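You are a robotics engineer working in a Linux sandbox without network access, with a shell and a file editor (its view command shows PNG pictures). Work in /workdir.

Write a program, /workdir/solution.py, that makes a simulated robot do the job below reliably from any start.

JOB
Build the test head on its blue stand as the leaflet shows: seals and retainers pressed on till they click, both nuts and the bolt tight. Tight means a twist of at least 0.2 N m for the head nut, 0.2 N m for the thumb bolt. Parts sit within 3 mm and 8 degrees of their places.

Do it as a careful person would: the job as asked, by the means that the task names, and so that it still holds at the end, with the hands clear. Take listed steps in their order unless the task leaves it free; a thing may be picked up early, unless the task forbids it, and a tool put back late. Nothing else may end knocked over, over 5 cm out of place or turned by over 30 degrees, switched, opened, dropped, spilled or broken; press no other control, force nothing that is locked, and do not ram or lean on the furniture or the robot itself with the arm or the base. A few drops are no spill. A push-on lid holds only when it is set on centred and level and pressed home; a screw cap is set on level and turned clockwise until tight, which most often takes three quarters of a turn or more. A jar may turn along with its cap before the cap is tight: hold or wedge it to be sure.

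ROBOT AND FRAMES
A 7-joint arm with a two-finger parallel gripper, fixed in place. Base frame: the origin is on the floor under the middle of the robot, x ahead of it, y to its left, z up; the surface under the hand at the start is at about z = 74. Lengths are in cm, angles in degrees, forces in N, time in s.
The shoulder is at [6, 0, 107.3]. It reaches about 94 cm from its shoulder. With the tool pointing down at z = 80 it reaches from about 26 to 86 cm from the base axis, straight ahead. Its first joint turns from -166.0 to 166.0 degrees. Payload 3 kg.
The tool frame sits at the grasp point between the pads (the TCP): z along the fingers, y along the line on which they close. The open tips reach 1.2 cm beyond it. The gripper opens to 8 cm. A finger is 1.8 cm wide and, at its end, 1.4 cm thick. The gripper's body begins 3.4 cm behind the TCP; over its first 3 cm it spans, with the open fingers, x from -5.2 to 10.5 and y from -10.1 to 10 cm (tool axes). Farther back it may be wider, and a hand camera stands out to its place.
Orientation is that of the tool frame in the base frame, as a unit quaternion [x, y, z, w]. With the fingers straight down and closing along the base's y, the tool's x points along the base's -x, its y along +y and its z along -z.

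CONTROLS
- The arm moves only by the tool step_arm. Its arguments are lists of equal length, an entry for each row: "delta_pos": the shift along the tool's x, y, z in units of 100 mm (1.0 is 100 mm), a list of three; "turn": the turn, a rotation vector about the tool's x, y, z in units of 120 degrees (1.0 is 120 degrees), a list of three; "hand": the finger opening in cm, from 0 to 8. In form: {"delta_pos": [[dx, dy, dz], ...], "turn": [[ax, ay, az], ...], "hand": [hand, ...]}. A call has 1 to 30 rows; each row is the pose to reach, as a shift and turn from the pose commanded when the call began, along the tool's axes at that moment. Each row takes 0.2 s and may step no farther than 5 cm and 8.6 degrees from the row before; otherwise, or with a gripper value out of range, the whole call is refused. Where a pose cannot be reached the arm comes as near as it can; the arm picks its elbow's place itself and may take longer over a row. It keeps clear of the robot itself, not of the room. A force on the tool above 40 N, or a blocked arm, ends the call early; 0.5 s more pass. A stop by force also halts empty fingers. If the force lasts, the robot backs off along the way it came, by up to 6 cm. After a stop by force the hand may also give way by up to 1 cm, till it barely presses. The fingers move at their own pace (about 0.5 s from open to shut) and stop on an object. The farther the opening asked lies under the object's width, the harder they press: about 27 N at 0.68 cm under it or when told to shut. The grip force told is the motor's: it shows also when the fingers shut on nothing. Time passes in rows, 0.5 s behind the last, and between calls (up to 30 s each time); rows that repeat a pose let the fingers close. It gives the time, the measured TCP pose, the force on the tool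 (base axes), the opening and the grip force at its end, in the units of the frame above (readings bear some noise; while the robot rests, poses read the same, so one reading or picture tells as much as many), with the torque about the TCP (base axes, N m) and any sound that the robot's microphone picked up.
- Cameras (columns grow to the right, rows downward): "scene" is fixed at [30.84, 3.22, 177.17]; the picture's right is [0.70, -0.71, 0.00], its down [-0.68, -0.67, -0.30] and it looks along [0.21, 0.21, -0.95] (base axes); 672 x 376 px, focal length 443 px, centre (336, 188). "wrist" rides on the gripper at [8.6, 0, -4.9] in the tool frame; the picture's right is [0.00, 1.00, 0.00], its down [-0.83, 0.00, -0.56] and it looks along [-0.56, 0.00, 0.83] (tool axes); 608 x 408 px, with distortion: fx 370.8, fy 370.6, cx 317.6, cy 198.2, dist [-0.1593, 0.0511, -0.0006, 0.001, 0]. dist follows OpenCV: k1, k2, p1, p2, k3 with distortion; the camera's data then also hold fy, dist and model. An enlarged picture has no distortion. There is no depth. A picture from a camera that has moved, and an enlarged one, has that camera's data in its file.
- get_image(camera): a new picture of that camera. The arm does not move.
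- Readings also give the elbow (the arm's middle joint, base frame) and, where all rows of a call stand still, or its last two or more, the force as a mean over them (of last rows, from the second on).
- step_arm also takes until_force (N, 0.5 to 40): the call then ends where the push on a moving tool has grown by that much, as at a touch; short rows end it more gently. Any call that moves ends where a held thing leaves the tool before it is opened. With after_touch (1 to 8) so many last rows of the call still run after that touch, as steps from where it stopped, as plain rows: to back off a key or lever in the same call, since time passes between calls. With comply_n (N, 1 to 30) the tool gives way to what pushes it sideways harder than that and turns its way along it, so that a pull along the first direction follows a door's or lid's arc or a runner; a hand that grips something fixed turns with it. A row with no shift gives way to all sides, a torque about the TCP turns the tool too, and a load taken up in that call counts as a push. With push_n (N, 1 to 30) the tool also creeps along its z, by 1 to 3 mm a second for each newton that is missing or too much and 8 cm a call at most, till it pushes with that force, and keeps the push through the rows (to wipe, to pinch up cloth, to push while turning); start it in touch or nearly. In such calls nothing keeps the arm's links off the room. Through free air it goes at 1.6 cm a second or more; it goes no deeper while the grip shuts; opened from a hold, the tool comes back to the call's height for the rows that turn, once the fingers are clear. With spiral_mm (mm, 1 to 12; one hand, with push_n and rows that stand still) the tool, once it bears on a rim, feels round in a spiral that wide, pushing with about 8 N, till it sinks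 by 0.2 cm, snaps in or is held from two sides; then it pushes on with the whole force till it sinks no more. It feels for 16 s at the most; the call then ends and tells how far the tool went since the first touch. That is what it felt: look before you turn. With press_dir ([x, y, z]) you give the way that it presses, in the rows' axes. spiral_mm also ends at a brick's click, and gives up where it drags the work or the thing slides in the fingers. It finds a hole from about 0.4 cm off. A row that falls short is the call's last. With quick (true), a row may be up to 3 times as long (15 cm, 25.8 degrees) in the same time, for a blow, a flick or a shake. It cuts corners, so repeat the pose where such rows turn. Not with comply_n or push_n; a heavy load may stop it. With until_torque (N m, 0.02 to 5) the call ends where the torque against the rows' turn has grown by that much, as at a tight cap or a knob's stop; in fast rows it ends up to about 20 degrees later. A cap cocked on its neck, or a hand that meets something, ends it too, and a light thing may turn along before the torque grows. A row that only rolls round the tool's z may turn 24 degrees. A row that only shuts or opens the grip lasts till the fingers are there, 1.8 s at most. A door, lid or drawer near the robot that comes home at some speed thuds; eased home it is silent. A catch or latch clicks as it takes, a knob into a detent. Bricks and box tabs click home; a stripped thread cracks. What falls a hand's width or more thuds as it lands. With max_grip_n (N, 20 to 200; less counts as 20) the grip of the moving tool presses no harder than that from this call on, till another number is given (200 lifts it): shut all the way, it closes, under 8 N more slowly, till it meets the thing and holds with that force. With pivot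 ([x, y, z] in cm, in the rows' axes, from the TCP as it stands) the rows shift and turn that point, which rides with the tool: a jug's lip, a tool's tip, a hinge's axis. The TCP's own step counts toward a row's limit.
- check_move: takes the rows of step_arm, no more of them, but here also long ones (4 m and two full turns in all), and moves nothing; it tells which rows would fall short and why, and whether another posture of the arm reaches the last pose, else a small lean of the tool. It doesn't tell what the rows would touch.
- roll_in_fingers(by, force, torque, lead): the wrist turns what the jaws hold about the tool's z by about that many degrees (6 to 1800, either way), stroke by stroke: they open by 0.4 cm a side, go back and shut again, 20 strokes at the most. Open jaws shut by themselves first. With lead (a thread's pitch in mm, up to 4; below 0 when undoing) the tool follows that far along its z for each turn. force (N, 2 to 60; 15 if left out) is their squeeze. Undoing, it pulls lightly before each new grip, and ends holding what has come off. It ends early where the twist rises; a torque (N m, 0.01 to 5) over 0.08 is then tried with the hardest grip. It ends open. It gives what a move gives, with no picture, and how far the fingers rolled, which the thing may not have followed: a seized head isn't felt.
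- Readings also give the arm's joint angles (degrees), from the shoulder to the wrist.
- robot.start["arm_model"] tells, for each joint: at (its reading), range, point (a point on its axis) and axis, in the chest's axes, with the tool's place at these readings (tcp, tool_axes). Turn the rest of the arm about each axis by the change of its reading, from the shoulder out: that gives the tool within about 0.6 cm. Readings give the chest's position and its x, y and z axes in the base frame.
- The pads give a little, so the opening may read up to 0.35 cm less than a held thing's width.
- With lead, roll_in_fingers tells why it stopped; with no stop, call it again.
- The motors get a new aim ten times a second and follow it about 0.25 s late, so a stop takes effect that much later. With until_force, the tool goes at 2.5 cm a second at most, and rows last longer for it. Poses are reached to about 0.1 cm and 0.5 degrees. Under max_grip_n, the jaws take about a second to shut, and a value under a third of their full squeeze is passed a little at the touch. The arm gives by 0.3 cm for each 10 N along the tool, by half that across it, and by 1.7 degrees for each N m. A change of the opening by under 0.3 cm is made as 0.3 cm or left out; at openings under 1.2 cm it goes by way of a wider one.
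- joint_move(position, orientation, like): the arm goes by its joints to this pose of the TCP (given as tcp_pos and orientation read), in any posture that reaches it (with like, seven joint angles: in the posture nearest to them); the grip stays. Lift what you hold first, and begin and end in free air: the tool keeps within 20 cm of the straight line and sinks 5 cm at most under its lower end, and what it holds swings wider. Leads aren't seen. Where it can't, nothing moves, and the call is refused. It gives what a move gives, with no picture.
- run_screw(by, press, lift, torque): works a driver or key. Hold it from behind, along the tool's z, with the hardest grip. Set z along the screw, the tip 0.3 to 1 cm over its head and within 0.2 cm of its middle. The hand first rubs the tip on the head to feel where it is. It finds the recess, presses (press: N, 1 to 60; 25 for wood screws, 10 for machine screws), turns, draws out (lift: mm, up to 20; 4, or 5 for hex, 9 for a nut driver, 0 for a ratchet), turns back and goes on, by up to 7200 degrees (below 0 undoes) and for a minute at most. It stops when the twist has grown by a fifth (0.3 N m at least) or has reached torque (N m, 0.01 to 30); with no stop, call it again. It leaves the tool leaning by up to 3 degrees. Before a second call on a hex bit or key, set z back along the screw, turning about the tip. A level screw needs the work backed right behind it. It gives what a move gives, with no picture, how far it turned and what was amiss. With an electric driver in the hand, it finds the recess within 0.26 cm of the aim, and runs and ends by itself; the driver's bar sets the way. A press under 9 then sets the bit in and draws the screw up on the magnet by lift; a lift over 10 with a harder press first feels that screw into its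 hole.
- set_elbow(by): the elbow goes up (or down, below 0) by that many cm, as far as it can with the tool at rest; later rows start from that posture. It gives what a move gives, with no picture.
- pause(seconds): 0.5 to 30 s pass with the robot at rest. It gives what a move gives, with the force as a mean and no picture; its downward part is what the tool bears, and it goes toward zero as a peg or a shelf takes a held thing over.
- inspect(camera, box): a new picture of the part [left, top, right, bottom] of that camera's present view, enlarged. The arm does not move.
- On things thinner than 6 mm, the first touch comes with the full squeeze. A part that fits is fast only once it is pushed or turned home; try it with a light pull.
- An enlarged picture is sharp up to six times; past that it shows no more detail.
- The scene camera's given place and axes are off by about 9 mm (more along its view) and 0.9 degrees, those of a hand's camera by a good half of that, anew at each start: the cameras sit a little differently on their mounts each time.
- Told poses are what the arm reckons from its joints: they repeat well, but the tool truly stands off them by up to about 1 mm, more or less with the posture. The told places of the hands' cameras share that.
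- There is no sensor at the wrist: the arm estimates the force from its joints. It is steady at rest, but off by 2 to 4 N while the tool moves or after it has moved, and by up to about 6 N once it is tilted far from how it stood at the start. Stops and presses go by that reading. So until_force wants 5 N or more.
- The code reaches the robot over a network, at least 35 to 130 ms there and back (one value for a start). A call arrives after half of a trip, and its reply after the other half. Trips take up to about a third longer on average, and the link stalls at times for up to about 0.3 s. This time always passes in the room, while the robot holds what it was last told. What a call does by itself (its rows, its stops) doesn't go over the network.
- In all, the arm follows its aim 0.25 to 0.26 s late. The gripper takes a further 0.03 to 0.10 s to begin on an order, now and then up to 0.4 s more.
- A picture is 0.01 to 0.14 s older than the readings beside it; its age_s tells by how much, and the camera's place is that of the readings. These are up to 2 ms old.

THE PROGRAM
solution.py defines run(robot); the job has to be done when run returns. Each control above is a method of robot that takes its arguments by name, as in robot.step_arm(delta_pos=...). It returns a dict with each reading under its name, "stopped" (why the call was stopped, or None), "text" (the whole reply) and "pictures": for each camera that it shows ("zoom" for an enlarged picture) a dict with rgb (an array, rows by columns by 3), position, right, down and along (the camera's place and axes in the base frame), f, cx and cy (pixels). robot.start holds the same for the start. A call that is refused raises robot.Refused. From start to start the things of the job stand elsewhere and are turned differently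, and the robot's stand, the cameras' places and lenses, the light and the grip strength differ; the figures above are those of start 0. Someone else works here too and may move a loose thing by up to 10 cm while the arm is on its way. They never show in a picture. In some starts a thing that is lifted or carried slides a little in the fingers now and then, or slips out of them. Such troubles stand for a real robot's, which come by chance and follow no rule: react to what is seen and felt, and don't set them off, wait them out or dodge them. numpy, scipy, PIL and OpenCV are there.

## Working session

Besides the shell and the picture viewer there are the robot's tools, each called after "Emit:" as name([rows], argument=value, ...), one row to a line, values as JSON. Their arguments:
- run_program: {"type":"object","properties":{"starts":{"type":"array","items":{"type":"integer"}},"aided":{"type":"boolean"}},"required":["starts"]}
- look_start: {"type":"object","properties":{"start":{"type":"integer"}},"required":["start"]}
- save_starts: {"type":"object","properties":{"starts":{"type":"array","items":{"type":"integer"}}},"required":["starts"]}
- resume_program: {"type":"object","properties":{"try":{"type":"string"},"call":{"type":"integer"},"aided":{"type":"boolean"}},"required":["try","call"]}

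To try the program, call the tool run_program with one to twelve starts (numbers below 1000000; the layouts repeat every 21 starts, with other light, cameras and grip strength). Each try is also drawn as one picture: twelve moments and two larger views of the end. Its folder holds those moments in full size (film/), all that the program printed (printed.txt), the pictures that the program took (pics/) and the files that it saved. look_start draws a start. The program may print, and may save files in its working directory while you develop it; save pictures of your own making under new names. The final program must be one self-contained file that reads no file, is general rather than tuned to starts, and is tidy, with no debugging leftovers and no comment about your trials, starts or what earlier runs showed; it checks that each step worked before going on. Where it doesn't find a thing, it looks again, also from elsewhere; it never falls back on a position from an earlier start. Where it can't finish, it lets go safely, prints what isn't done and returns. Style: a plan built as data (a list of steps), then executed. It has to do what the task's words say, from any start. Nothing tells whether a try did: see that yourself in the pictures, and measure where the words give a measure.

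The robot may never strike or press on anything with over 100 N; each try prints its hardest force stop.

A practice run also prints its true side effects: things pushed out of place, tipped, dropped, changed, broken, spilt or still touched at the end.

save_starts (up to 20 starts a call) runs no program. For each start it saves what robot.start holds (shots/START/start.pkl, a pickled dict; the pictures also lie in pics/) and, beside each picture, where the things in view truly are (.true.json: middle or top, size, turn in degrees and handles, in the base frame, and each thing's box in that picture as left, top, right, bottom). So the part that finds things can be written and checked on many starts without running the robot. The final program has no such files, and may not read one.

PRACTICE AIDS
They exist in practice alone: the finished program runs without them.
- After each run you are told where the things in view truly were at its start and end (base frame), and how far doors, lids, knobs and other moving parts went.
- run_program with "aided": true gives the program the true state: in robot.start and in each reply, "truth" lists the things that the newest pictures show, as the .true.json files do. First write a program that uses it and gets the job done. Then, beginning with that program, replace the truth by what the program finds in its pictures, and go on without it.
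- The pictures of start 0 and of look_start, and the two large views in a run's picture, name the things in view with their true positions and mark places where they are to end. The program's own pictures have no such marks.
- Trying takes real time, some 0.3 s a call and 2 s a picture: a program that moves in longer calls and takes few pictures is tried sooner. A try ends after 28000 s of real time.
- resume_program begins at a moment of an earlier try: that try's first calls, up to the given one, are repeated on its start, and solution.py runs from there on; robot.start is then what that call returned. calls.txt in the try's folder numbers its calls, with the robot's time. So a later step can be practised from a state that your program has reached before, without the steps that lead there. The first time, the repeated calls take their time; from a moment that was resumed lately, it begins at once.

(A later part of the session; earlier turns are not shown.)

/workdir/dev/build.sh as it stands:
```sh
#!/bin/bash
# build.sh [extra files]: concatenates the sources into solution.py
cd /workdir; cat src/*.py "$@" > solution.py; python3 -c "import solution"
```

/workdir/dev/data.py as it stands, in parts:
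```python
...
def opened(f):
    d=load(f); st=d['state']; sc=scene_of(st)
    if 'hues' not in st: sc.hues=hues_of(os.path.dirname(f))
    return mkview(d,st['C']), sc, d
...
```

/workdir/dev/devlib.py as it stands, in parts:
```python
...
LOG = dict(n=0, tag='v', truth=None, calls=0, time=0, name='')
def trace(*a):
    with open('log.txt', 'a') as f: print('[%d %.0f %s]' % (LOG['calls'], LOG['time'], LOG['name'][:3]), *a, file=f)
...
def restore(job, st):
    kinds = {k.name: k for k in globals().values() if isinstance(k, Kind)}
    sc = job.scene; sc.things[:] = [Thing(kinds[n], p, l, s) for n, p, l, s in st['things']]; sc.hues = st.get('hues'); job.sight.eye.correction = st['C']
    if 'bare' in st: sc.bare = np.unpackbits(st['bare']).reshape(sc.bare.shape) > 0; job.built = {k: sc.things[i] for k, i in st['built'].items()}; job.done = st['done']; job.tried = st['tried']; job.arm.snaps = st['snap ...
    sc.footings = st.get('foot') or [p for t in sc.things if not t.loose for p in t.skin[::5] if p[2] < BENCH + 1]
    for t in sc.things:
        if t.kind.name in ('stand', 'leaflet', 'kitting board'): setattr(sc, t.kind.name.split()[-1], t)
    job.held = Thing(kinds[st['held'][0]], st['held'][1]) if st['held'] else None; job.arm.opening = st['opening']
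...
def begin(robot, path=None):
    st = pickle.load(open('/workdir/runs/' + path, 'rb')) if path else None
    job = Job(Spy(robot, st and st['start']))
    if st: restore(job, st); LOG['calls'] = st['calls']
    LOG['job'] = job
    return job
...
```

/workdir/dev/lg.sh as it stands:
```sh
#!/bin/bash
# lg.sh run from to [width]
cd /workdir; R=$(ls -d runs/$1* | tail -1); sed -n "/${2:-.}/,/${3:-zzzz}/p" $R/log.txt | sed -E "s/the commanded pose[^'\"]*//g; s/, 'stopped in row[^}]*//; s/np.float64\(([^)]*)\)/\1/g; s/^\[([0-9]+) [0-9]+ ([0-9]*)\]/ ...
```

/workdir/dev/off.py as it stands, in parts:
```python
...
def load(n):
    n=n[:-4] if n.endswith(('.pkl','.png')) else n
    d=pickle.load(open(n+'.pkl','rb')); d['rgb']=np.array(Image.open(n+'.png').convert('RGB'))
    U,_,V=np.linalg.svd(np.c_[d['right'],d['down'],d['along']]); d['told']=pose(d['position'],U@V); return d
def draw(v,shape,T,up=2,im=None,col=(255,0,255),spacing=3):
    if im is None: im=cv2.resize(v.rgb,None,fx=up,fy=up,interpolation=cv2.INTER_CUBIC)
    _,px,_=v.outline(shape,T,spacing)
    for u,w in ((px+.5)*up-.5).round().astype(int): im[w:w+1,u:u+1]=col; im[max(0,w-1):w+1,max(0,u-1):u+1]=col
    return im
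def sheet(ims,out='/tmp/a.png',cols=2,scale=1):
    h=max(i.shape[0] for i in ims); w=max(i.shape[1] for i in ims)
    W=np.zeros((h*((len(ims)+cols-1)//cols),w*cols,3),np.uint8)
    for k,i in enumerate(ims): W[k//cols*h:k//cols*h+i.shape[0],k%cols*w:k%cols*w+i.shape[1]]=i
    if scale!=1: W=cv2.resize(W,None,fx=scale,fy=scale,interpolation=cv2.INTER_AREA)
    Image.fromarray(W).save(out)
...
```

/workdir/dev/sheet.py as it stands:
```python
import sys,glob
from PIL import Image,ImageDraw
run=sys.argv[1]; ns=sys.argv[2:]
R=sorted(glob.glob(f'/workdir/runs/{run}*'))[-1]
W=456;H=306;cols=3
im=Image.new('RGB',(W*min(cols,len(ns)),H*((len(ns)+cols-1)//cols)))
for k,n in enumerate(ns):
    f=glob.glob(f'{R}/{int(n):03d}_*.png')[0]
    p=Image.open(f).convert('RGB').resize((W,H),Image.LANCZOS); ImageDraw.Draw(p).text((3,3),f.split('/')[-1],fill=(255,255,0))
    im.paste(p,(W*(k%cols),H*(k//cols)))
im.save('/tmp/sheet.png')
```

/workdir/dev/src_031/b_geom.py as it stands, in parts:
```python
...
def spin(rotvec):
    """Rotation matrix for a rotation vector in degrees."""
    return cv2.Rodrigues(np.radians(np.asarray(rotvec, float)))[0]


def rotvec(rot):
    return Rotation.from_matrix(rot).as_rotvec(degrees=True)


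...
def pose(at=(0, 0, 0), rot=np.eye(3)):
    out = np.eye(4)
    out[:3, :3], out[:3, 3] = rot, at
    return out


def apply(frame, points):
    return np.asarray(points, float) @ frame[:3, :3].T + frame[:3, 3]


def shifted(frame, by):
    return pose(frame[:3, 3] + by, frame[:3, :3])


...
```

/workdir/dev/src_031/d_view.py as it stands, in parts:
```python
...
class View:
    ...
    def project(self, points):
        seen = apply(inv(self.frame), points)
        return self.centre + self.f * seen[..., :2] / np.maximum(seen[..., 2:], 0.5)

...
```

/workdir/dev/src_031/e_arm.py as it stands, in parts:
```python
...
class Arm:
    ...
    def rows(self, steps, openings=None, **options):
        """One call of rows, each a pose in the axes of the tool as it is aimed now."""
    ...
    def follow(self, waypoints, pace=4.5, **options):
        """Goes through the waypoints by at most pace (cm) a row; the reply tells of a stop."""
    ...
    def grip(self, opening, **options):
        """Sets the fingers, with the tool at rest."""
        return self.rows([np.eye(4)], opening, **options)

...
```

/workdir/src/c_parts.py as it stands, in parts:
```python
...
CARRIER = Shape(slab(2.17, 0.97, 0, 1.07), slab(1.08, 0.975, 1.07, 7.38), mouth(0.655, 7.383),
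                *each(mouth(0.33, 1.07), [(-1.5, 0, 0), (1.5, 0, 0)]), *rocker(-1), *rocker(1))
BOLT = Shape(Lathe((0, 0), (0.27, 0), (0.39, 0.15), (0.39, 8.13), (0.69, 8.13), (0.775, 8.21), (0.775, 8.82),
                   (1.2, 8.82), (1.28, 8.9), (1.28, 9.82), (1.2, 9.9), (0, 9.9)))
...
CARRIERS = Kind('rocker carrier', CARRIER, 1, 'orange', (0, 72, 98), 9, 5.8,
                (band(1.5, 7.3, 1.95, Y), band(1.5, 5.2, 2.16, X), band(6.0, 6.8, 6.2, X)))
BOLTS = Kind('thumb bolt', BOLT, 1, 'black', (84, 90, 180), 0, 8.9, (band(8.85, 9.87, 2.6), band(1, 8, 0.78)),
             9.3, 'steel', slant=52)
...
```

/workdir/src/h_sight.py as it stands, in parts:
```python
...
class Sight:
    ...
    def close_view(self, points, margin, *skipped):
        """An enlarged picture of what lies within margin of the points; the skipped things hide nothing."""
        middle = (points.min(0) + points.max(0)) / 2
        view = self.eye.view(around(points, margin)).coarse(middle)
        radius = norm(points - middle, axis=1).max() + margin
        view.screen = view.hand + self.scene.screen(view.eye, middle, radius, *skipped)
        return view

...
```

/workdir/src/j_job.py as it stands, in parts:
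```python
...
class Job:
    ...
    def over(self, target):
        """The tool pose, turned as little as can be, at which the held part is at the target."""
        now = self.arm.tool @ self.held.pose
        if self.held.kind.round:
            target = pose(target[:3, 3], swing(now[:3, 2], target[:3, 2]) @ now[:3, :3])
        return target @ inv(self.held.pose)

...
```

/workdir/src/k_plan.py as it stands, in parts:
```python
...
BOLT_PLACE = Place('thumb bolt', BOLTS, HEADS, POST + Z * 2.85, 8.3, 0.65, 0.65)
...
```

Emit:
resume_program(try="035_start28", call=220, aided=true)

```text
start 28: the program ran to its end; ended at 614 s after 75 calls; force stops 0; side effects: none; picture: runs/036_start28/film.png
truly, at the start (base frame, cm): bright intake valve middle [22.8, 54.7, 78.5], turned -129.0 degrees; black exhaust valve middle [37.8, 56.4, 78.5], turned 154.0 degrees; cylinder head middle [33.0, 81.0, 76.4], turned 137.0 degrees; spring seat middle [56.0, 16.9, 75.8], turned -45.0 degrees; valve spring middle [64.5, 48.0, 75.6], turned -59.0 degrees; lash cap middle [45.0, 33.4, 74.5], turned 133.0 degrees; spring seat middle [60.2, 21.2, 75.8], turned -45.0 degrees; valve spring middle [56.9, 6.5, 75.6], turned -36.0 degrees; lash cap middle [55.4, 51.8, 74.5], turned 147.0 degrees; rocker carrier middle [76.0, 16.7, 78.5], turned 157.0 degrees; stem seal middle [36.6, 28.8, 74.5], turned -32.0 degrees; spring retainer middle [54.2, 28.8, 74.5], turned -105.0 degrees; head nut middle [38.5, 38.7, 74.7], turned -143.0 degrees; stem seal middle [59.3, 2.7, 74.5], turned -87.0 degrees; spring retainer middle [73.3, 36.6, 74.5], turned -178.0 degrees; head nut middle [48.9, 62.7, 74.7], turned -27.0 degrees
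truly, at the end (base frame, cm): bright intake valve middle [22.8, 54.7, 78.5], turned -129.0 degrees; black exhaust valve middle [37.8, 56.4, 78.5], turned 154.0 degrees; cylinder head middle [48.2, 41.0, 80.0], turned -45.0 degrees; spring seat middle [56.0, 16.9, 75.8], turned -45.0 degrees; lash cap middle [45.0, 33.4, 74.5], turned 133.0 degrees; spring seat middle [60.2, 21.2, 75.8], turned -45.0 degrees; valve spring middle [56.9, 6.5, 75.6], turned -36.0 degrees; lash cap middle [55.4, 51.8, 74.5], turned 147.0 degrees; rocker carrier middle [76.0, 16.7, 78.5], turned 157.0 degrees; stem seal middle [36.6, 28.8, 74.5], turned -32.0 degrees; spring retainer middle [54.2, 28.8, 74.5], turned -105.0 degrees; head nut middle [43.4, 45.7, 80.3], turned -69.0 degrees; stem seal middle [59.3, 2.7, 74.5], turned -87.0 degrees; head nut middle [48.9, 62.7, 74.7], turned -27.0 degrees; thumb bolt middle [44.4, 22.9, 74.9], turned -129.0 degrees; leaflet middle [66.8, 66.6, 87.3], turned -43.0 degrees
```

```bash
cd /workdir; dev/lg.sh 036 . zzz 200;  dev/lg.sh 035_start11 'secure 0' 'SAVED' 150; dev/lg.sh 035_start11 'put thumb bolt 0' 'tighten thumb' 150
```

```text
119 [51.8 30. -1. 118.2 .7 31.8 -65.3]
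120 000 [([79.6, 81.1], -69.0)]
133 000 0 lag [.15 .12 -.12 -.15 .03 -.12 -.03 -.08 -.1 -.1 -.1]
133 000 0 mom [.11 .02 .07 .16 .07 .06 .13 -.02 . -.02 .]
134 001 [([79.6, 81.1], -69.0)]
137 001 grip 30.9 2.41
148 001 1 lag [-.32 .38 .5 .25 .4 .24 .13 -.08 -.25 -.41 -.41]
148 001 1 mom [.06 .31 .25 .28 .41 .18 . -.02 -.02 -.05 .04]
149 002 [([79.6, 81.1], -69.0)]
162 002 0 lag [.04 -.24 -.08 -. -.22 -.12 -.03 -.08 -.1 -.1 -.1]
162 002 0 mom [-.07 .03 .15 .05 .02 -.08 -.09 -.03 -.12 -.13 -.14]
163 003 [([79.6, 81.1], -69.0)]
166 003 grip 31.1 2.41
177 003 1 lag [-.18 .23 .39 .47 .03 .08 -.03 -.34 -.16 -.25 -.25]
177 003 1 mom [.02 .22 .33 .25 .12 .05 .15 .15 . -.07 .11]
178 004 [([79.6, 81.1], -69.0)]
181 004 grip 30.6 2.41
192 004 1 lag [-.18 .38 .39 .47 .24 .24 .23 -.24 -.16 -.25 -.25]
192 004 1 mom [.06 .29 .45 .38 .2 .17 .04 .06 -.11 -.14 .01]
193 005 [([79.6, 81.1], -69.0)]
62 043 ===== secure 0
65 045 measure thumb bolt .47 [.42 -.09 -.79] lean 79 
67 047 tell [76.81 24.8] retainer .36/180 cap .30/92 valve .32/97 valve .40/96 seat .17/0
67 047 secure 79.03548906948514 [. . . . . . . . .8 .8 .8 .8]
69 048 measure thumb bolt .38 [-.02 .01 -.05] lean 79 
71 048 at grasp [-.01 .03 .03] [-.2 .7 .8] tilt 0 -12
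72 048 gripped thumb bolt 2.49 [.4 .3 .7]
77 048 set down thumb bolt [55.05 54.03 75.3] lean 90 [. .7 1.5]
81 048 SAVED s02 call 81
204 075 ===== put thumb bolt 0
207 077 measure thumb bolt .43 [-.09 .05 -.41] lean 85 
209 079 tell [53.96 49.88] retainer .31/180 cap .30/180 valve .29/97 valve .40/96 seat .14/0
211 080 measure thumb bolt .46 [.16 -.01 -.53] lean 84 
213 080 at grasp [-.08 -.02 -.07] [2.2 .1 -.2] tilt 24 18
214 080 gripped thumb bolt 2.44 [1.6 -.3 -.1]
219 080 set down thumb bolt [31.02 57.02 75.26] lean 90 [. -.5 .4]
225 082 measure thumb bolt .44 [.21 .03 -.78] lean 84 
227 084 tell [29.12 53.3] retainer .30/0 cap .19/91 valve .38/87 valve .30/95 seat .16/0
229 085 measure thumb bolt .44 [.04 .07 -.19] lean 84 
231 085 at grasp [-. -.08 -.03] [-.2 . -.6] tilt 6 0
232 085 gripped thumb bolt 2.44 [-.1 . -.6]
233 085 >> step_arm {'stopped': 'row 4: the held thing left the tool'}
233 085 TROUBLE it slipped in the fingers
235 085 ===== put thumb bolt 1
239 088 tell [27.5 54.61] retainer .28/88 cap .19/88 valve .31/95 valve .37/93 bolt .47/84 seat .14/0
241 090 tell [59.42 82.95] retainer .14/95 cap .33/138 valve .14/86 valve .28/90 bolt .14/101 seat .10/0
244 092 measure thumb bolt .39 [.03 .05 -.01] lean 85 
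246 094 tell [27.49 54.45] retainer .29/0 cap .19/180 valve .34/89 valve .29/91 seat .16/0
249 095 measure thumb bolt .46 [.01 -.03 .03] lean 84 
251 095 at grasp [-. .07 .01] [-1. -1.4 2.7] tilt 48 None
252 095 gripped thumb bolt 2.49 [-1.1 -1.1 2.5]
256 096 held thumb bolt .30 .32 .29 slid .10 [.07 -.07 .04] [.68 -3.39 .62] 
256 096 drift .72 [.01 .05 .]
258 096 >> step_arm {'stopped': 'row 5: FORCE'}
258 096 down [-.08 -.01 8.12] [-.4 .3 3.6]
260 097 held thumb bolt .25 .31 .32 slid .34 [.25 -.21 -.31] [2.28 -1.46 1.01] 
260 097 drift .67 [.02 .07 .]
262 097 >> step_arm {'stopped': 'row 5: FORCE'}
262 097 down [.03 -.01 8.28] [-.1 .3 2.3]
264 098 held thumb bolt .28 .32 .28 slid .71 [-.19 -.18 -.67] [1.66 -15.71 -.37] 
264 098 drift .66 [.01 .06 -.]
266 098 >> step_arm {'stopped': 'row 26: FORCE'}
266 098 down [-.17 .09 2.16] [.6 .7 3.]
267 098 TROUBLE the thumb bolt does not go down
271 098 >> step_arm {'stopped': 'row 5: FORCE'}
272 098 set down thumb bolt [30.05 57.09 79.32] lean 3 [.3 .7 1.1]
275 098 ===== put thumb bolt 2
278 099 drift .62 [.04 -.04 .]
278 099 on axis thumb bolt .17 .29 [.02 .01 -.81] lean 1.5 
280 100 drift .61 [.06 -.04 -.02]
280 100 on axis thumb bolt .28 .39 [.01 .02 .58] lean 3.2 
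283 101 drift .55 [.01 -.09 -.]
283 101 on axis thumb bolt .28 .39 [-. -.01 .04] lean 1.7 
286 103 measure thumb bolt .04 [-.64 -.23 -.35] lean 3 
286 103 missed thumb bolt [30.05 57.09 79.32]
288 105 tell [27.57 60.16] retainer .34/92 cap .25/180 valve .29/104 valve .29/107 bolt .52/84 seat .14/90
291 107 measure thumb bolt .41 [-. -.01 .04] lean 85 
293 109 tell [27.48 59.76] retainer .33/95 cap .22/92 valve .29/101 valve .27/107 seat .15/0
295 110 measure thumb bolt .49 [-.04 -.05 -.03] lean 84 
297 110 at grasp [-.01 -. .04] [-.8 -.7 -3.1] tilt 48 None
298 110 gripped thumb bolt 2.49 [-1. -.9 -3.1]
301 111 held thumb bolt .28 .33 .35 slid .33 [.35 -.12 -.04] [.15 -12.43 2.62] 
301 111 drift .62 [.02 .05 -.]
303 111 >> step_arm {'stopped': 'row 6: FORCE'}
303 111 down [-.19 -.01 8.03] [.4 -1. 2.2]
305 112 held thumb bolt .25 .33 .34 slid .70 [-.46 -.03 -.44] [1.21 -9.81 -.85] 
305 112 drift .59 [.04 -. .02]
307 112 down [-.02 . .69] [.4 -1.6 6.2]
310 113 drift .61 [-. .03 -.01]
310 113 on axis thumb bolt .38 .46 [.01 -. .06] lean .4 
311 113 SAVED s08 call 311
311 113 ===== tighten thumb bolt 0
```

```bash
cd /workdir; python3 dev/sheet.py 035_start11 095 096 097 098 111 112 113 114 115; dev/lg.sh 035_start26 'secure 0' 'SAVED' 150; dev/lg.sh 035_start26 'put thumb bolt 0' 'tighten thumb' 150
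```

```text
58 038 ===== secure 0
61 039 board .63 .80 [.14 -.02 -.16]
62 040 measure thumb bolt .43 [-.13 -.06 -.04] lean 84 | err [-.06 -.2 .04] t83
64 042 tell [59.8 -.06] retainer .29/91 cap .27/180 valve .27/106 valve .31/103 seat .15/0
64 042 secure 83.64369028990635 [. . . . . . . . . . . .]
65 042 SAVED s02 call 65
455 109 ===== put thumb bolt 0
457 110 board .37 .79 [-.07 .17 -.27]
458 111 measure thumb bolt .42 [.24 -.06 .04] lean 84 | err [.08 -.22 .06] t83
460 113 tell [59.84 -.05] retainer .28/0 cap .22/180 valve .30/104 valve .30/91 seat .15/0
462 114 measure thumb bolt .37 [-.03 -.23 .02] lean 81 | err [.03 -.49 .37] t83
464 115 measure thumb bolt .39 [.2 .26 -.01] lean 85 | err [.14 -.15 -.02] t83
466 116 measure thumb bolt .44 [-.16 -.11 -.01] lean 84 | err [.07 -.29 .1] t83
468 116 at grasp [-.01 -.01 -.07] [1.7 -.5 -.4] tilt 6 12
469 116 gripped thumb bolt .67 [1.6 -.7 -.9]
474 116 set down thumb bolt [31.98 43.98 75.38] lean 90 [.7 .1 .4]
481 118 measure thumb bolt .49 [-.05 -.02 -1.04] lean 84 | err [.16 -.03 -.05] t84
483 120 tell [28.48 46.53] retainer .32/86 cap .23/180 valve .35/103 valve .31/97 seat .14/89
485 122 tell [38.1 34.34] retainer .31/90 cap .17/89 valve .34/113 valve .17/77 bolt .35/180 seat .28/90
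487 123 measure thumb bolt .48 [-. -.01 .] lean 84 | err [.16 -.06 -.01] t84
489 123 at grasp [.02 .06 -.03] [1.2 -.6 .1] tilt 48 None
490 123 gripped thumb bolt 2.45 [1.2 -.7 .3]
493 124 held thumb bolt .16 .24 .22 slid .50 [.53 -.15 -.07] [.25 -.52 2.43] | err [.08 -.53 -.27] t0
493 124 TROUBLE the thumb bolt is not seen as it should sit in the fingers
498 124 set down thumb bolt [30.99 55.01 78.91] lean 1 [1.5 2.3 -1.5]
501 124 ===== put thumb bolt 1
503 125 drift .71 [.06 .01 .]
503 125 on axis thumb bolt .21 .31 [.01 . -.04] lean 1.1 | err [22.33 -23.8 6.34] t0
505 126 drift .70 [.02 -.04 -.01]
505 126 on axis thumb bolt .29 .40 [.01 -.01 .24] lean 1.8 | err [22.31 -23.92 6.61] t0
508 127 drift .67 [.02 -.06 .01]
508 127 on axis thumb bolt .28 .37 [-.02 .01 .63] lean 3.6 
511 129 measure thumb bolt .54 [-.1 .17 .04] lean 0 | err [.15 -.03 -.05] t0
513 131 tell [30.74 55.16] retainer .27/81 cap .20/95 valve .27/92 valve .26/79 seat .15/96
515 133 tell [71.37 62.66] retainer .15/117 cap .23/117 valve .09/99 valve .22/0 bolt .12/91 seat .12/117
517 134 measure thumb bolt .44 [-.02 . -.01] lean 0 | err [.13 -.04 -.07] t0
519 134 at grasp [.02 -. -.03] [.5 1.4 -.4] tilt 0 None
520 134 gripped thumb bolt 2.44 [.7 1.3 -.8]
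523 135 held thumb bolt .64 .64 .61 slid .09 [-.08 -.04 -.04] [-.41 -.32 .01] | err [.16 -.12 .] t0
523 135 drift .67 [.03 -.03 .01]
525 135 down [-.07 .02 .76] [-3.2 1. 5.4]
528 136 drift .69 [. -.01 -.03]
528 136 on axis thumb bolt .59 .62 [-.01 -.02 .7] lean .1 | err [.09 -.12 -.04] t0
529 136 SAVED s08 call 529
529 136 ===== tighten thumb bolt 0
```

View /tmp/sheet.png

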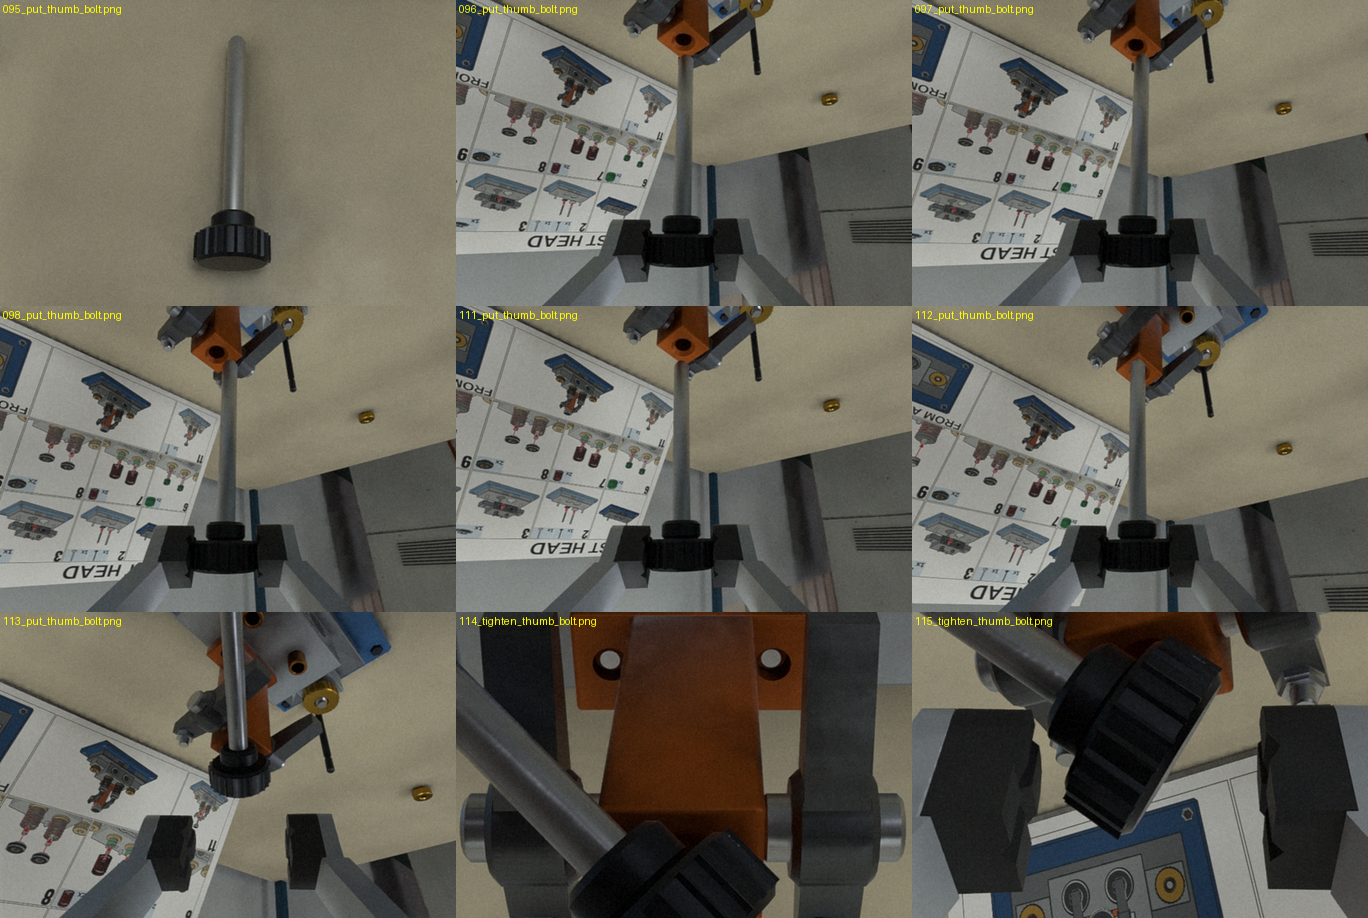

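```bash
cd /workdir; cat > /tmp/v.py <<'E'
exec(open('/workdir/dev/data.py').read())
ims=[]
for run,n in (('035_start11',96),('035_start11',111),('035_start26',124)):
    v,sc,d=opened(glob.glob(f'/workdir/runs/{run}/{n:03d}_*.png')[0]); H=d['state']['held'][1]
    print(v.size,v.f,d['box'],H[:3,3],H[:3,2],apply(H,Z*9.35), [(t['centre'],t['tilt']) for t in d['truth'] if 'bolt' in t['name']], apply(v.tool@H,BOLTS.middle))
    im=draw(v,BOLT,v.tool@H,2,spacing=8); car=[t for t in sc.things if t.kind is CARRIERS][0]; im=draw(v,CARRIER,car.pose,2,im,(0,255,0),8)
    c=int(v.project(apply(v.tool@H,Z*4))[0]*2); ims.append(im[:,max(0,c-220):c+220])
sheet(ims,cols=3)
E
python3 /tmp/v.py
```

```text
[608 410] 325.8 [0, 0, 608, 408] [5.17 0.   8.02] [-0.59  0.   -0.81] [-0.34  0.    0.47] [] [49.27 42.18 94.68]
[608 410] 325.8 [0, 0, 608, 408] [5.16 0.   8.11] [-0.58  0.   -0.81] [-0.31  0.    0.52] [] [49.27 42.22 94.68]
[608 410] 325.8 [0, 0, 608, 408] [ 5.19 -0.    8.1 ] [-0.59 -0.   -0.81] [-0.29 -0.    0.53] [([52.9, 31.4, 94.7], 0)] [52.94 31.3  94.67]
```

View /tmp/a.png

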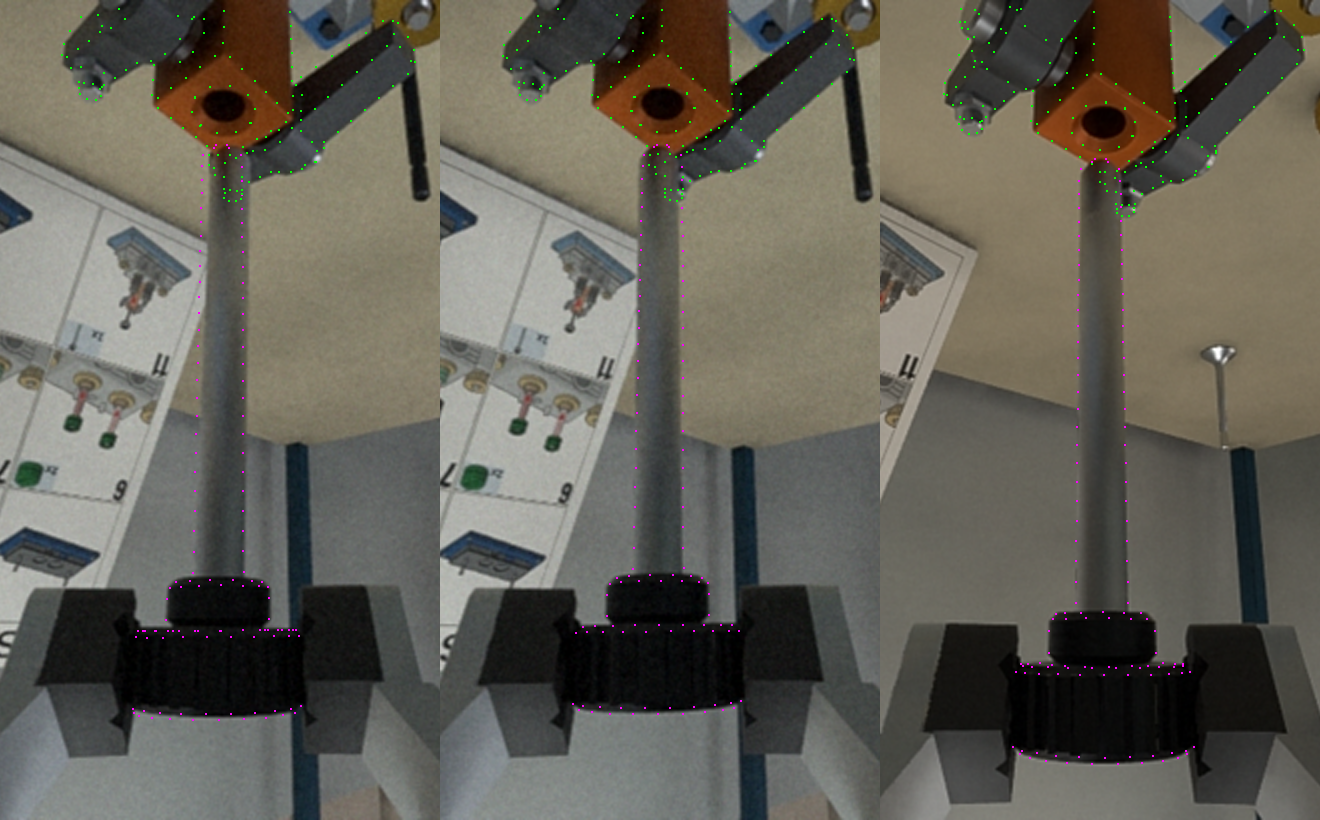

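```bash
cd /workdir; sed -n 252,257p runs/035_start11/calls.txt | cut -c1-80; cat > dev/x12.py <<'E'
def run(robot):
    st = pickle.load(open(__import__('glob').glob('/workdir/runs/035_start11/096_*.pkl')[0], 'rb'))['state']
    job = begin(robot, '035_start11/s07.pk'); restore(job, st); arm, sight = job.arm, job.sight; LOG['tag'] = 'tip'; part = job.held
    target = job.target(BOLT_PLACE)
    for h in (9.3, 8.9, 8.6, 8.4, 12, 15):
        arm.follow([job.over(shifted(target, Z * h))], 1)
        F = arm.tool @ part.pose
        sight.close_view(apply(F, Z * np.c_[[0, 1.5]]), 1.5)
    sight.close_view(apply(F, Z * np.c_[[8.2, 9.9]]), 1.8)
E
cat > dev/x11.py <<'E'
def rolled(a): return pose(rot=spin(Z * a))
def run(robot):
    job = begin(robot, '035_start28/s04.pk'); arm = job.arm; arm.opening = 3.07; LOG['tag'] = 'tw'
    arm.grip(3.07); home = arm.tool.copy()
    def yaw(): return rotvec((inv(home) @ arm.tool)[:3, :3])[2]
    for tq in (.15, .2, .25, .3, .35, .45):
        out = []
        for shut in (0, 0, 1, 1, 1):
            arm.follow([home @ rolled(-38)]); arm.rows([rolled(2), rolled(4), rolled(4)])
            if shut: arm.grip(0)
            r = arm.rows([rolled(2 * k + 2) for k in range(17)], until_torque=tq); out.append('%s%.0f' % ('STOP' if r['stopped'] else '-', yaw() + 34)); arm.grip(3.07)
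        trace(tq, out)
    arm.follow([home @ rolled(-38)]); arm.grip(0); gaps = [arm.gap]
    for k in range(13): arm.rows([rolled(3)] * 2); gaps.append(arm.gap)
    trace(gaps)
E
dev/build.sh dev/devlib.py dev/x11.py; dev/lg.sh 035_start9 'put rocker carrier 0' 'put rocker carrier 3' 150 | grep -v "tell" | head -70
```

```text
252 539.4 s step_arm
253 540.8 s step_arm
254 547.5 s step_arm
255 548.5 s step_arm
256 548.6 s inspect
257 549.6 s step_arm
339 144 ===== put rocker carrier 0
342 146 measure rocker carrier .56 [.14 . -.] lean 0 | err [.15 -. .05] t0
344 147 measure rocker carrier .47 [-.01 -.03 -.] lean 0 | err [.15 -.03 .05] t0
346 147 at grasp [-.04 -.02 .04] [-.4 1.1 1.2] tilt 0 None
347 147 gripped rocker carrier 1.98 [-.6 1.6 1.3]
349 147 >> step_arm {'stopped': 'row 8: the held thing left the tool', 'heard': 'thud'}
349 147 TROUBLE it slipped in the fingers
351 147 ===== put rocker carrier 1
353 148 drift .68 [-.01 .02 -.03]
353 148 on axis rocker carrier .00 .00 [-. -. .] lean .1 | err [-36.15 16.27 7.9] t84
355 149 drift .68 [-. .04 -.04]
355 149 on axis rocker carrier .14 .25 [.01 .07 -.25] lean 1.3 | err [-36.19 16.33 7.62] t84
358 150 drift .75 [.01 .03 -.]
358 150 on axis rocker carrier .12 .22 [-.01 .01 -.2] lean 1.5 | err [-36.23 16.31 7.72] t84
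366 156 measure rocker carrier .28 [-.97 -3.41 2.16] lean 77 | err [.45 -.11 .09] t84
368 157 measure rocker carrier .24 [-.25 -.05 .05] lean 78 | err [.21 -.15 .07] t84
370 157 at grasp [-.02 -.08 -.01] [.2 .4 1.1] tilt 6 6
371 157 gripped rocker carrier 1.98 [-.4 . 1.]
375 157 >> step_arm {'stopped': 'row 5: FORCE'}
376 157 set down rocker carrier [64.98 17.05 77.49] lean 89 [.6 .1 .3]
382 159 measure rocker carrier .33 [.44 -.32 -1.31] lean 75 | err [-.03 -.06 .37] t81
384 160 measure rocker carrier .29 [.06 -.03 -.06] lean 75 | err [.06 -.03 .29] t81
386 160 at grasp [.02 .02 -.02] [1.1 -.1 -.1] tilt 12 0
387 160 gripped rocker carrier 1.98 [1.3 .1 -.2]
391 160 >> step_arm {'stopped': 'row 5: FORCE'}
392 160 set down rocker carrier [65.01 16.96 77.49] lean 86 [-.9 1. 1.3]
398 162 measure rocker carrier .35 [1.01 -.04 -.6] lean 86 | err [-.02 -.07 .23] t81
400 163 measure rocker carrier .37 [.2 .01 -.21] lean 84 | err [.19 -.05 .17] t81
402 163 at grasp [.01 -.05 -.01] [.4 .7 2.] tilt 6 0
403 163 gripped rocker carrier 2.01 [.6 .7 2.2]
408 163 set down rocker carrier [64.99 16.95 77.16] lean 89 [-.2 .5 .6]
414 165 measure rocker carrier .35 [.85 .09 -.04] lean 89 | err [.34 .04 .41] t81
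416 166 measure rocker carrier .33 [.02 .03 -.19] lean 88 | err [.36 .07 .28] t81
418 166 at grasp [.02 .02 -.04] [-.5 .8 .9] tilt 0 0
419 166 gripped rocker carrier 2.01 [-.3 1.1 .8]
424 166 set down rocker carrier [65. 16.97 77.01] lean 89 [-.9 .3 .4]
430 168 measure rocker carrier .38 [-.1 -.1 -.22] lean 86 | err [.31 -.02 .23] t81
432 169 measure rocker carrier .34 [.04 .03 .09] lean 87 | err [.34 .02 .27] t81
434 169 at grasp [.03 .1 .06] [-.1 .7 -.2] tilt 0 0
435 169 gripped rocker carrier 1.98 [-.1 .6 -.5]
440 169 set down rocker carrier [65.01 16.95 76.98] lean 87 [-.5 .3 .8]
446 171 measure rocker carrier .37 [-.02 . -.12] lean 86 | err [.3 .03 .22] t81
448 172 measure rocker carrier .34 [-.17 -.05 -.11] lean 85 | err [.14 -.02 .2] t81
450 172 at grasp [-.04 .06 -.09] [. .6 1.2] tilt 6 6
451 172 gripped rocker carrier 2.01 [.1 .3 1.3]
456 172 set down rocker carrier [65.01 17. 76.93] lean 85 [.8 .4 1.3]
462 174 measure rocker carrier .49 [-.06 -.07 -.43] lean 81 | err [.08 -.07 .02] t81
464 175 measure rocker carrier .48 [-.02 -.02 -.] lean 81 | err [.07 -.09 .02] t81
466 175 at grasp [.03 .02 -.01] [-.3 . .8] tilt 6 0
467 175 gripped rocker carrier 2.01 [-.1 .1 .6]
472 175 set down rocker carrier [65. 16.97 76.99] lean 87 [.2 .5 .8]
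478 177 measure rocker carrier .36 [.5 .14 .04] lean 88 | err [-.08 -.05 .28] t81
480 178 measure rocker carrier .34 [.49 .14 -.05] lean 88 | err [.41 .09 .23] t81
482 178 at grasp [.04 .03 .04] [.1 . 1.] tilt 0 0
483 178 gripped rocker carrier 2.01 [-.1 -.2 .9]
487 178 >> step_arm {'stopped': 'row 5: FORCE'}
488 178 set down rocker carrier [64.98 17. 76.93] lean 87 [-.3 -.1 .9]
494 180 measure rocker carrier .37 [-.04 -.06 -.02] lean 86 | err [.34 .05 .24] t81
496 181 measure rocker carrier .33 [.03 -. .01] lean 87 | err [.37 .06 .22] t81
498 181 at grasp [.06 . .07] [. .3 .9] tilt 0 0
499 181 gripped rocker carrier 2.01 [. .7 .6]
504 181 set down rocker carrier [64.99 17.01 76.94] lean 87 [.1 .3 -.6]
510 183 measure rocker carrier .37 [.02 -.07 -.] lean 87 | err [.31 .05 .25] t81
512 184 measure rocker carrier .34 [.02 -.02 .07] lean 88 | err [.33 .04 .26] t81
514 184 at grasp [.02 -.03 -.03] [-.5 .2 1.] tilt 0 0
515 184 gripped rocker carrier 2.01 [-1.1 .7 1.1]
520 184 set down rocker carrier [65.02 16.99 76.99] lean 87 [-.5 .7 1.1]
523 184 TROUBLE no rocker carrier could be taken
525 184 ===== put rocker carrier 2
528 186 measure rocker carrier .38 [-.08 -.06 -.07] lean 86 | err [.35 .03 .26] t81
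```

Emit:
resume_program(try="035_start28", call=220)

```text
start 28: the program ran to its end; ended at 739 s after 154 calls; force stops 0; side effects: th nut0 is still touched; picture: runs/037_start28/film.png
truly, at the start (base frame, cm): bright intake valve middle [22.8, 54.7, 78.5], turned -129.0 degrees; black exhaust valve middle [37.8, 56.4, 78.5], turned 154.0 degrees; cylinder head middle [33.0, 81.0, 76.4], turned 137.0 degrees; spring seat middle [56.0, 16.9, 75.8], turned -45.0 degrees; valve spring middle [64.5, 48.0, 75.6], turned -59.0 degrees; lash cap middle [45.0, 33.4, 74.5], turned 133.0 degrees; spring seat middle [60.2, 21.2, 75.8], turned -45.0 degrees; valve spring middle [56.9, 6.5, 75.6], turned -36.0 degrees; lash cap middle [55.4, 51.8, 74.5], turned 147.0 degrees; rocker carrier middle [76.0, 16.7, 78.5], turned 157.0 degrees; stem seal middle [36.6, 28.8, 74.5], turned -32.0 degrees; spring retainer middle [54.2, 28.8, 74.5], turned -105.0 degrees; head nut middle [38.5, 38.7, 74.7], turned -143.0 degrees; stem seal middle [59.3, 2.7, 74.5], turned -87.0 degrees; spring retainer middle [73.3, 36.6, 74.5], turned -178.0 degrees; head nut middle [48.9, 62.7, 74.7], turned -27.0 degrees
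truly, at the end (base frame, cm): bright intake valve middle [22.8, 54.7, 78.5], turned -129.0 degrees; black exhaust valve middle [37.8, 56.4, 78.5], turned 154.0 degrees; cylinder head middle [48.2, 41.0, 80.0], turned -45.0 degrees; spring seat middle [56.0, 16.9, 75.8], turned -45.0 degrees; lash cap middle [45.0, 33.4, 74.5], turned 133.0 degrees; spring seat middle [60.2, 21.2, 75.8], turned -45.0 degrees; valve spring middle [56.9, 6.5, 75.6], turned -36.0 degrees; lash cap middle [55.4, 51.8, 74.5], turned 147.0 degrees; rocker carrier middle [76.0, 16.7, 78.5], turned 157.0 degrees; stem seal middle [36.6, 28.8, 74.5], turned -32.0 degrees; spring retainer middle [54.2, 28.8, 74.5], turned -105.0 degrees; head nut middle [43.4, 45.7, 80.3], turned -70.0 degrees; stem seal middle [59.3, 2.7, 74.5], turned -87.0 degrees; head nut middle [48.9, 62.7, 74.7], turned -27.0 degrees; thumb bolt middle [44.4, 22.9, 74.9], turned -129.0 degrees; leaflet middle [66.8, 66.6, 87.3], turned -43.0 degrees
```

```bash
cd /workdir; dev/lg.sh 037 . zzz 200 | grep -v '>>'; dev/build.sh dev/devlib.py dev/x12.py
```

```text
142 .15 ['STOP17', '-34', 'STOP2', 'STOP2', 'STOP2']
165 .2 ['STOP13', '-34', 'STOP2', 'STOP3', 'STOP2']
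188 .25 ['-34', '-34', 'STOP3', 'STOP3', 'STOP6']
211 .3 ['-34', '-34', 'STOP4', 'STOP3', 'STOP3']
234 .35 ['-34', '-34', 'STOP3', 'STOP5', 'STOP4']
257 .45 ['-34', '-34', '-34', 'STOP6', 'STOP5']
272 [2.45, 2.41, 2.4, 2.4, 2.41, 2.45, 2.47, 2.48, 2.48, 2.48, 2.48, 2.47, 2.45, 2.41]
```

Emit:
resume_program(try="035_start11", call=255)

```text
start 11: the program ran to its end; ended at 556 s after 13 calls; force stops 0; side effects: th bolt is still touched; picture: runs/038_start11/film.png
truly, at the start (base frame, cm): bright intake valve middle [36.9, 34.2, 78.5], turned -131.0 degrees; black exhaust valve middle [41.4, 51.8, 78.5], turned -157.0 degrees; cylinder head middle [27.2, 44.5, 76.4], turned 162.0 degrees; spring seat middle [55.6, 18.8, 75.8], turned -45.0 degrees; valve spring middle [74.1, 34.6, 75.6], turned 177.0 degrees; lash cap middle [52.7, 25.5, 74.5], turned -101.0 degrees; spring seat middle [59.9, 23.0, 75.8], turned -45.0 degrees; valve spring middle [68.2, 8.1, 76.4], turned -62.0 degrees; lash cap middle [46.3, 23.1, 74.5], turned -103.0 degrees; rocker carrier middle [64.6, 40.2, 77.7], turned -160.0 degrees; stem seal middle [63.6, 16.7, 75.3], turned 64.0 degrees; spring retainer middle [47.9, 30.1, 74.5], turned 97.0 degrees; head nut middle [44.2, 64.0, 74.7], turned 151.0 degrees; stem seal middle [42.4, 23.9, 74.5], turned 141.0 degrees; spring retainer middle [69.1, -5.8, 74.5], turned -47.0 degrees; head nut middle [21.4, 68.6, 74.7], turned 99.0 degrees
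truly, at the end (base frame, cm): bright intake valve middle [36.9, 34.2, 78.5], turned -131.0 degrees; black exhaust valve middle [41.4, 51.8, 78.5], turned -157.0 degrees; cylinder head middle [48.1, 41.0, 80.0], turned -45.0 degrees; valve spring middle [68.2, 8.1, 76.4], turned -62.0 degrees; lash cap middle [46.3, 23.1, 74.5], turned -103.0 degrees; rocker carrier middle [48.9, 41.9, 84.9], turned -45.0 degrees; spring retainer middle [47.9, 30.1, 74.5], turned 97.0 degrees; head nut middle [43.4, 45.7, 80.3], turned -162.0 degrees; stem seal middle [42.4, 23.9, 74.5], turned 141.0 degrees; spring retainer middle [69.1, -5.8, 74.5], turned -47.0 degrees; head nut middle [21.4, 68.6, 74.7], turned 99.0 degrees; thumb bolt middle [49.3, 42.2, 100.4], turned -18.0 degrees; leaflet middle [70.8, 64.2, 87.3], turned -38.0 degrees; kitting board middle [67.6, 18.0, 76.9], turned -45.0 degrees
```

```bash
cd /workdir; python3 dev/sheet.py 038 0 1 2 3 4 6
```

```text
(no output)
```

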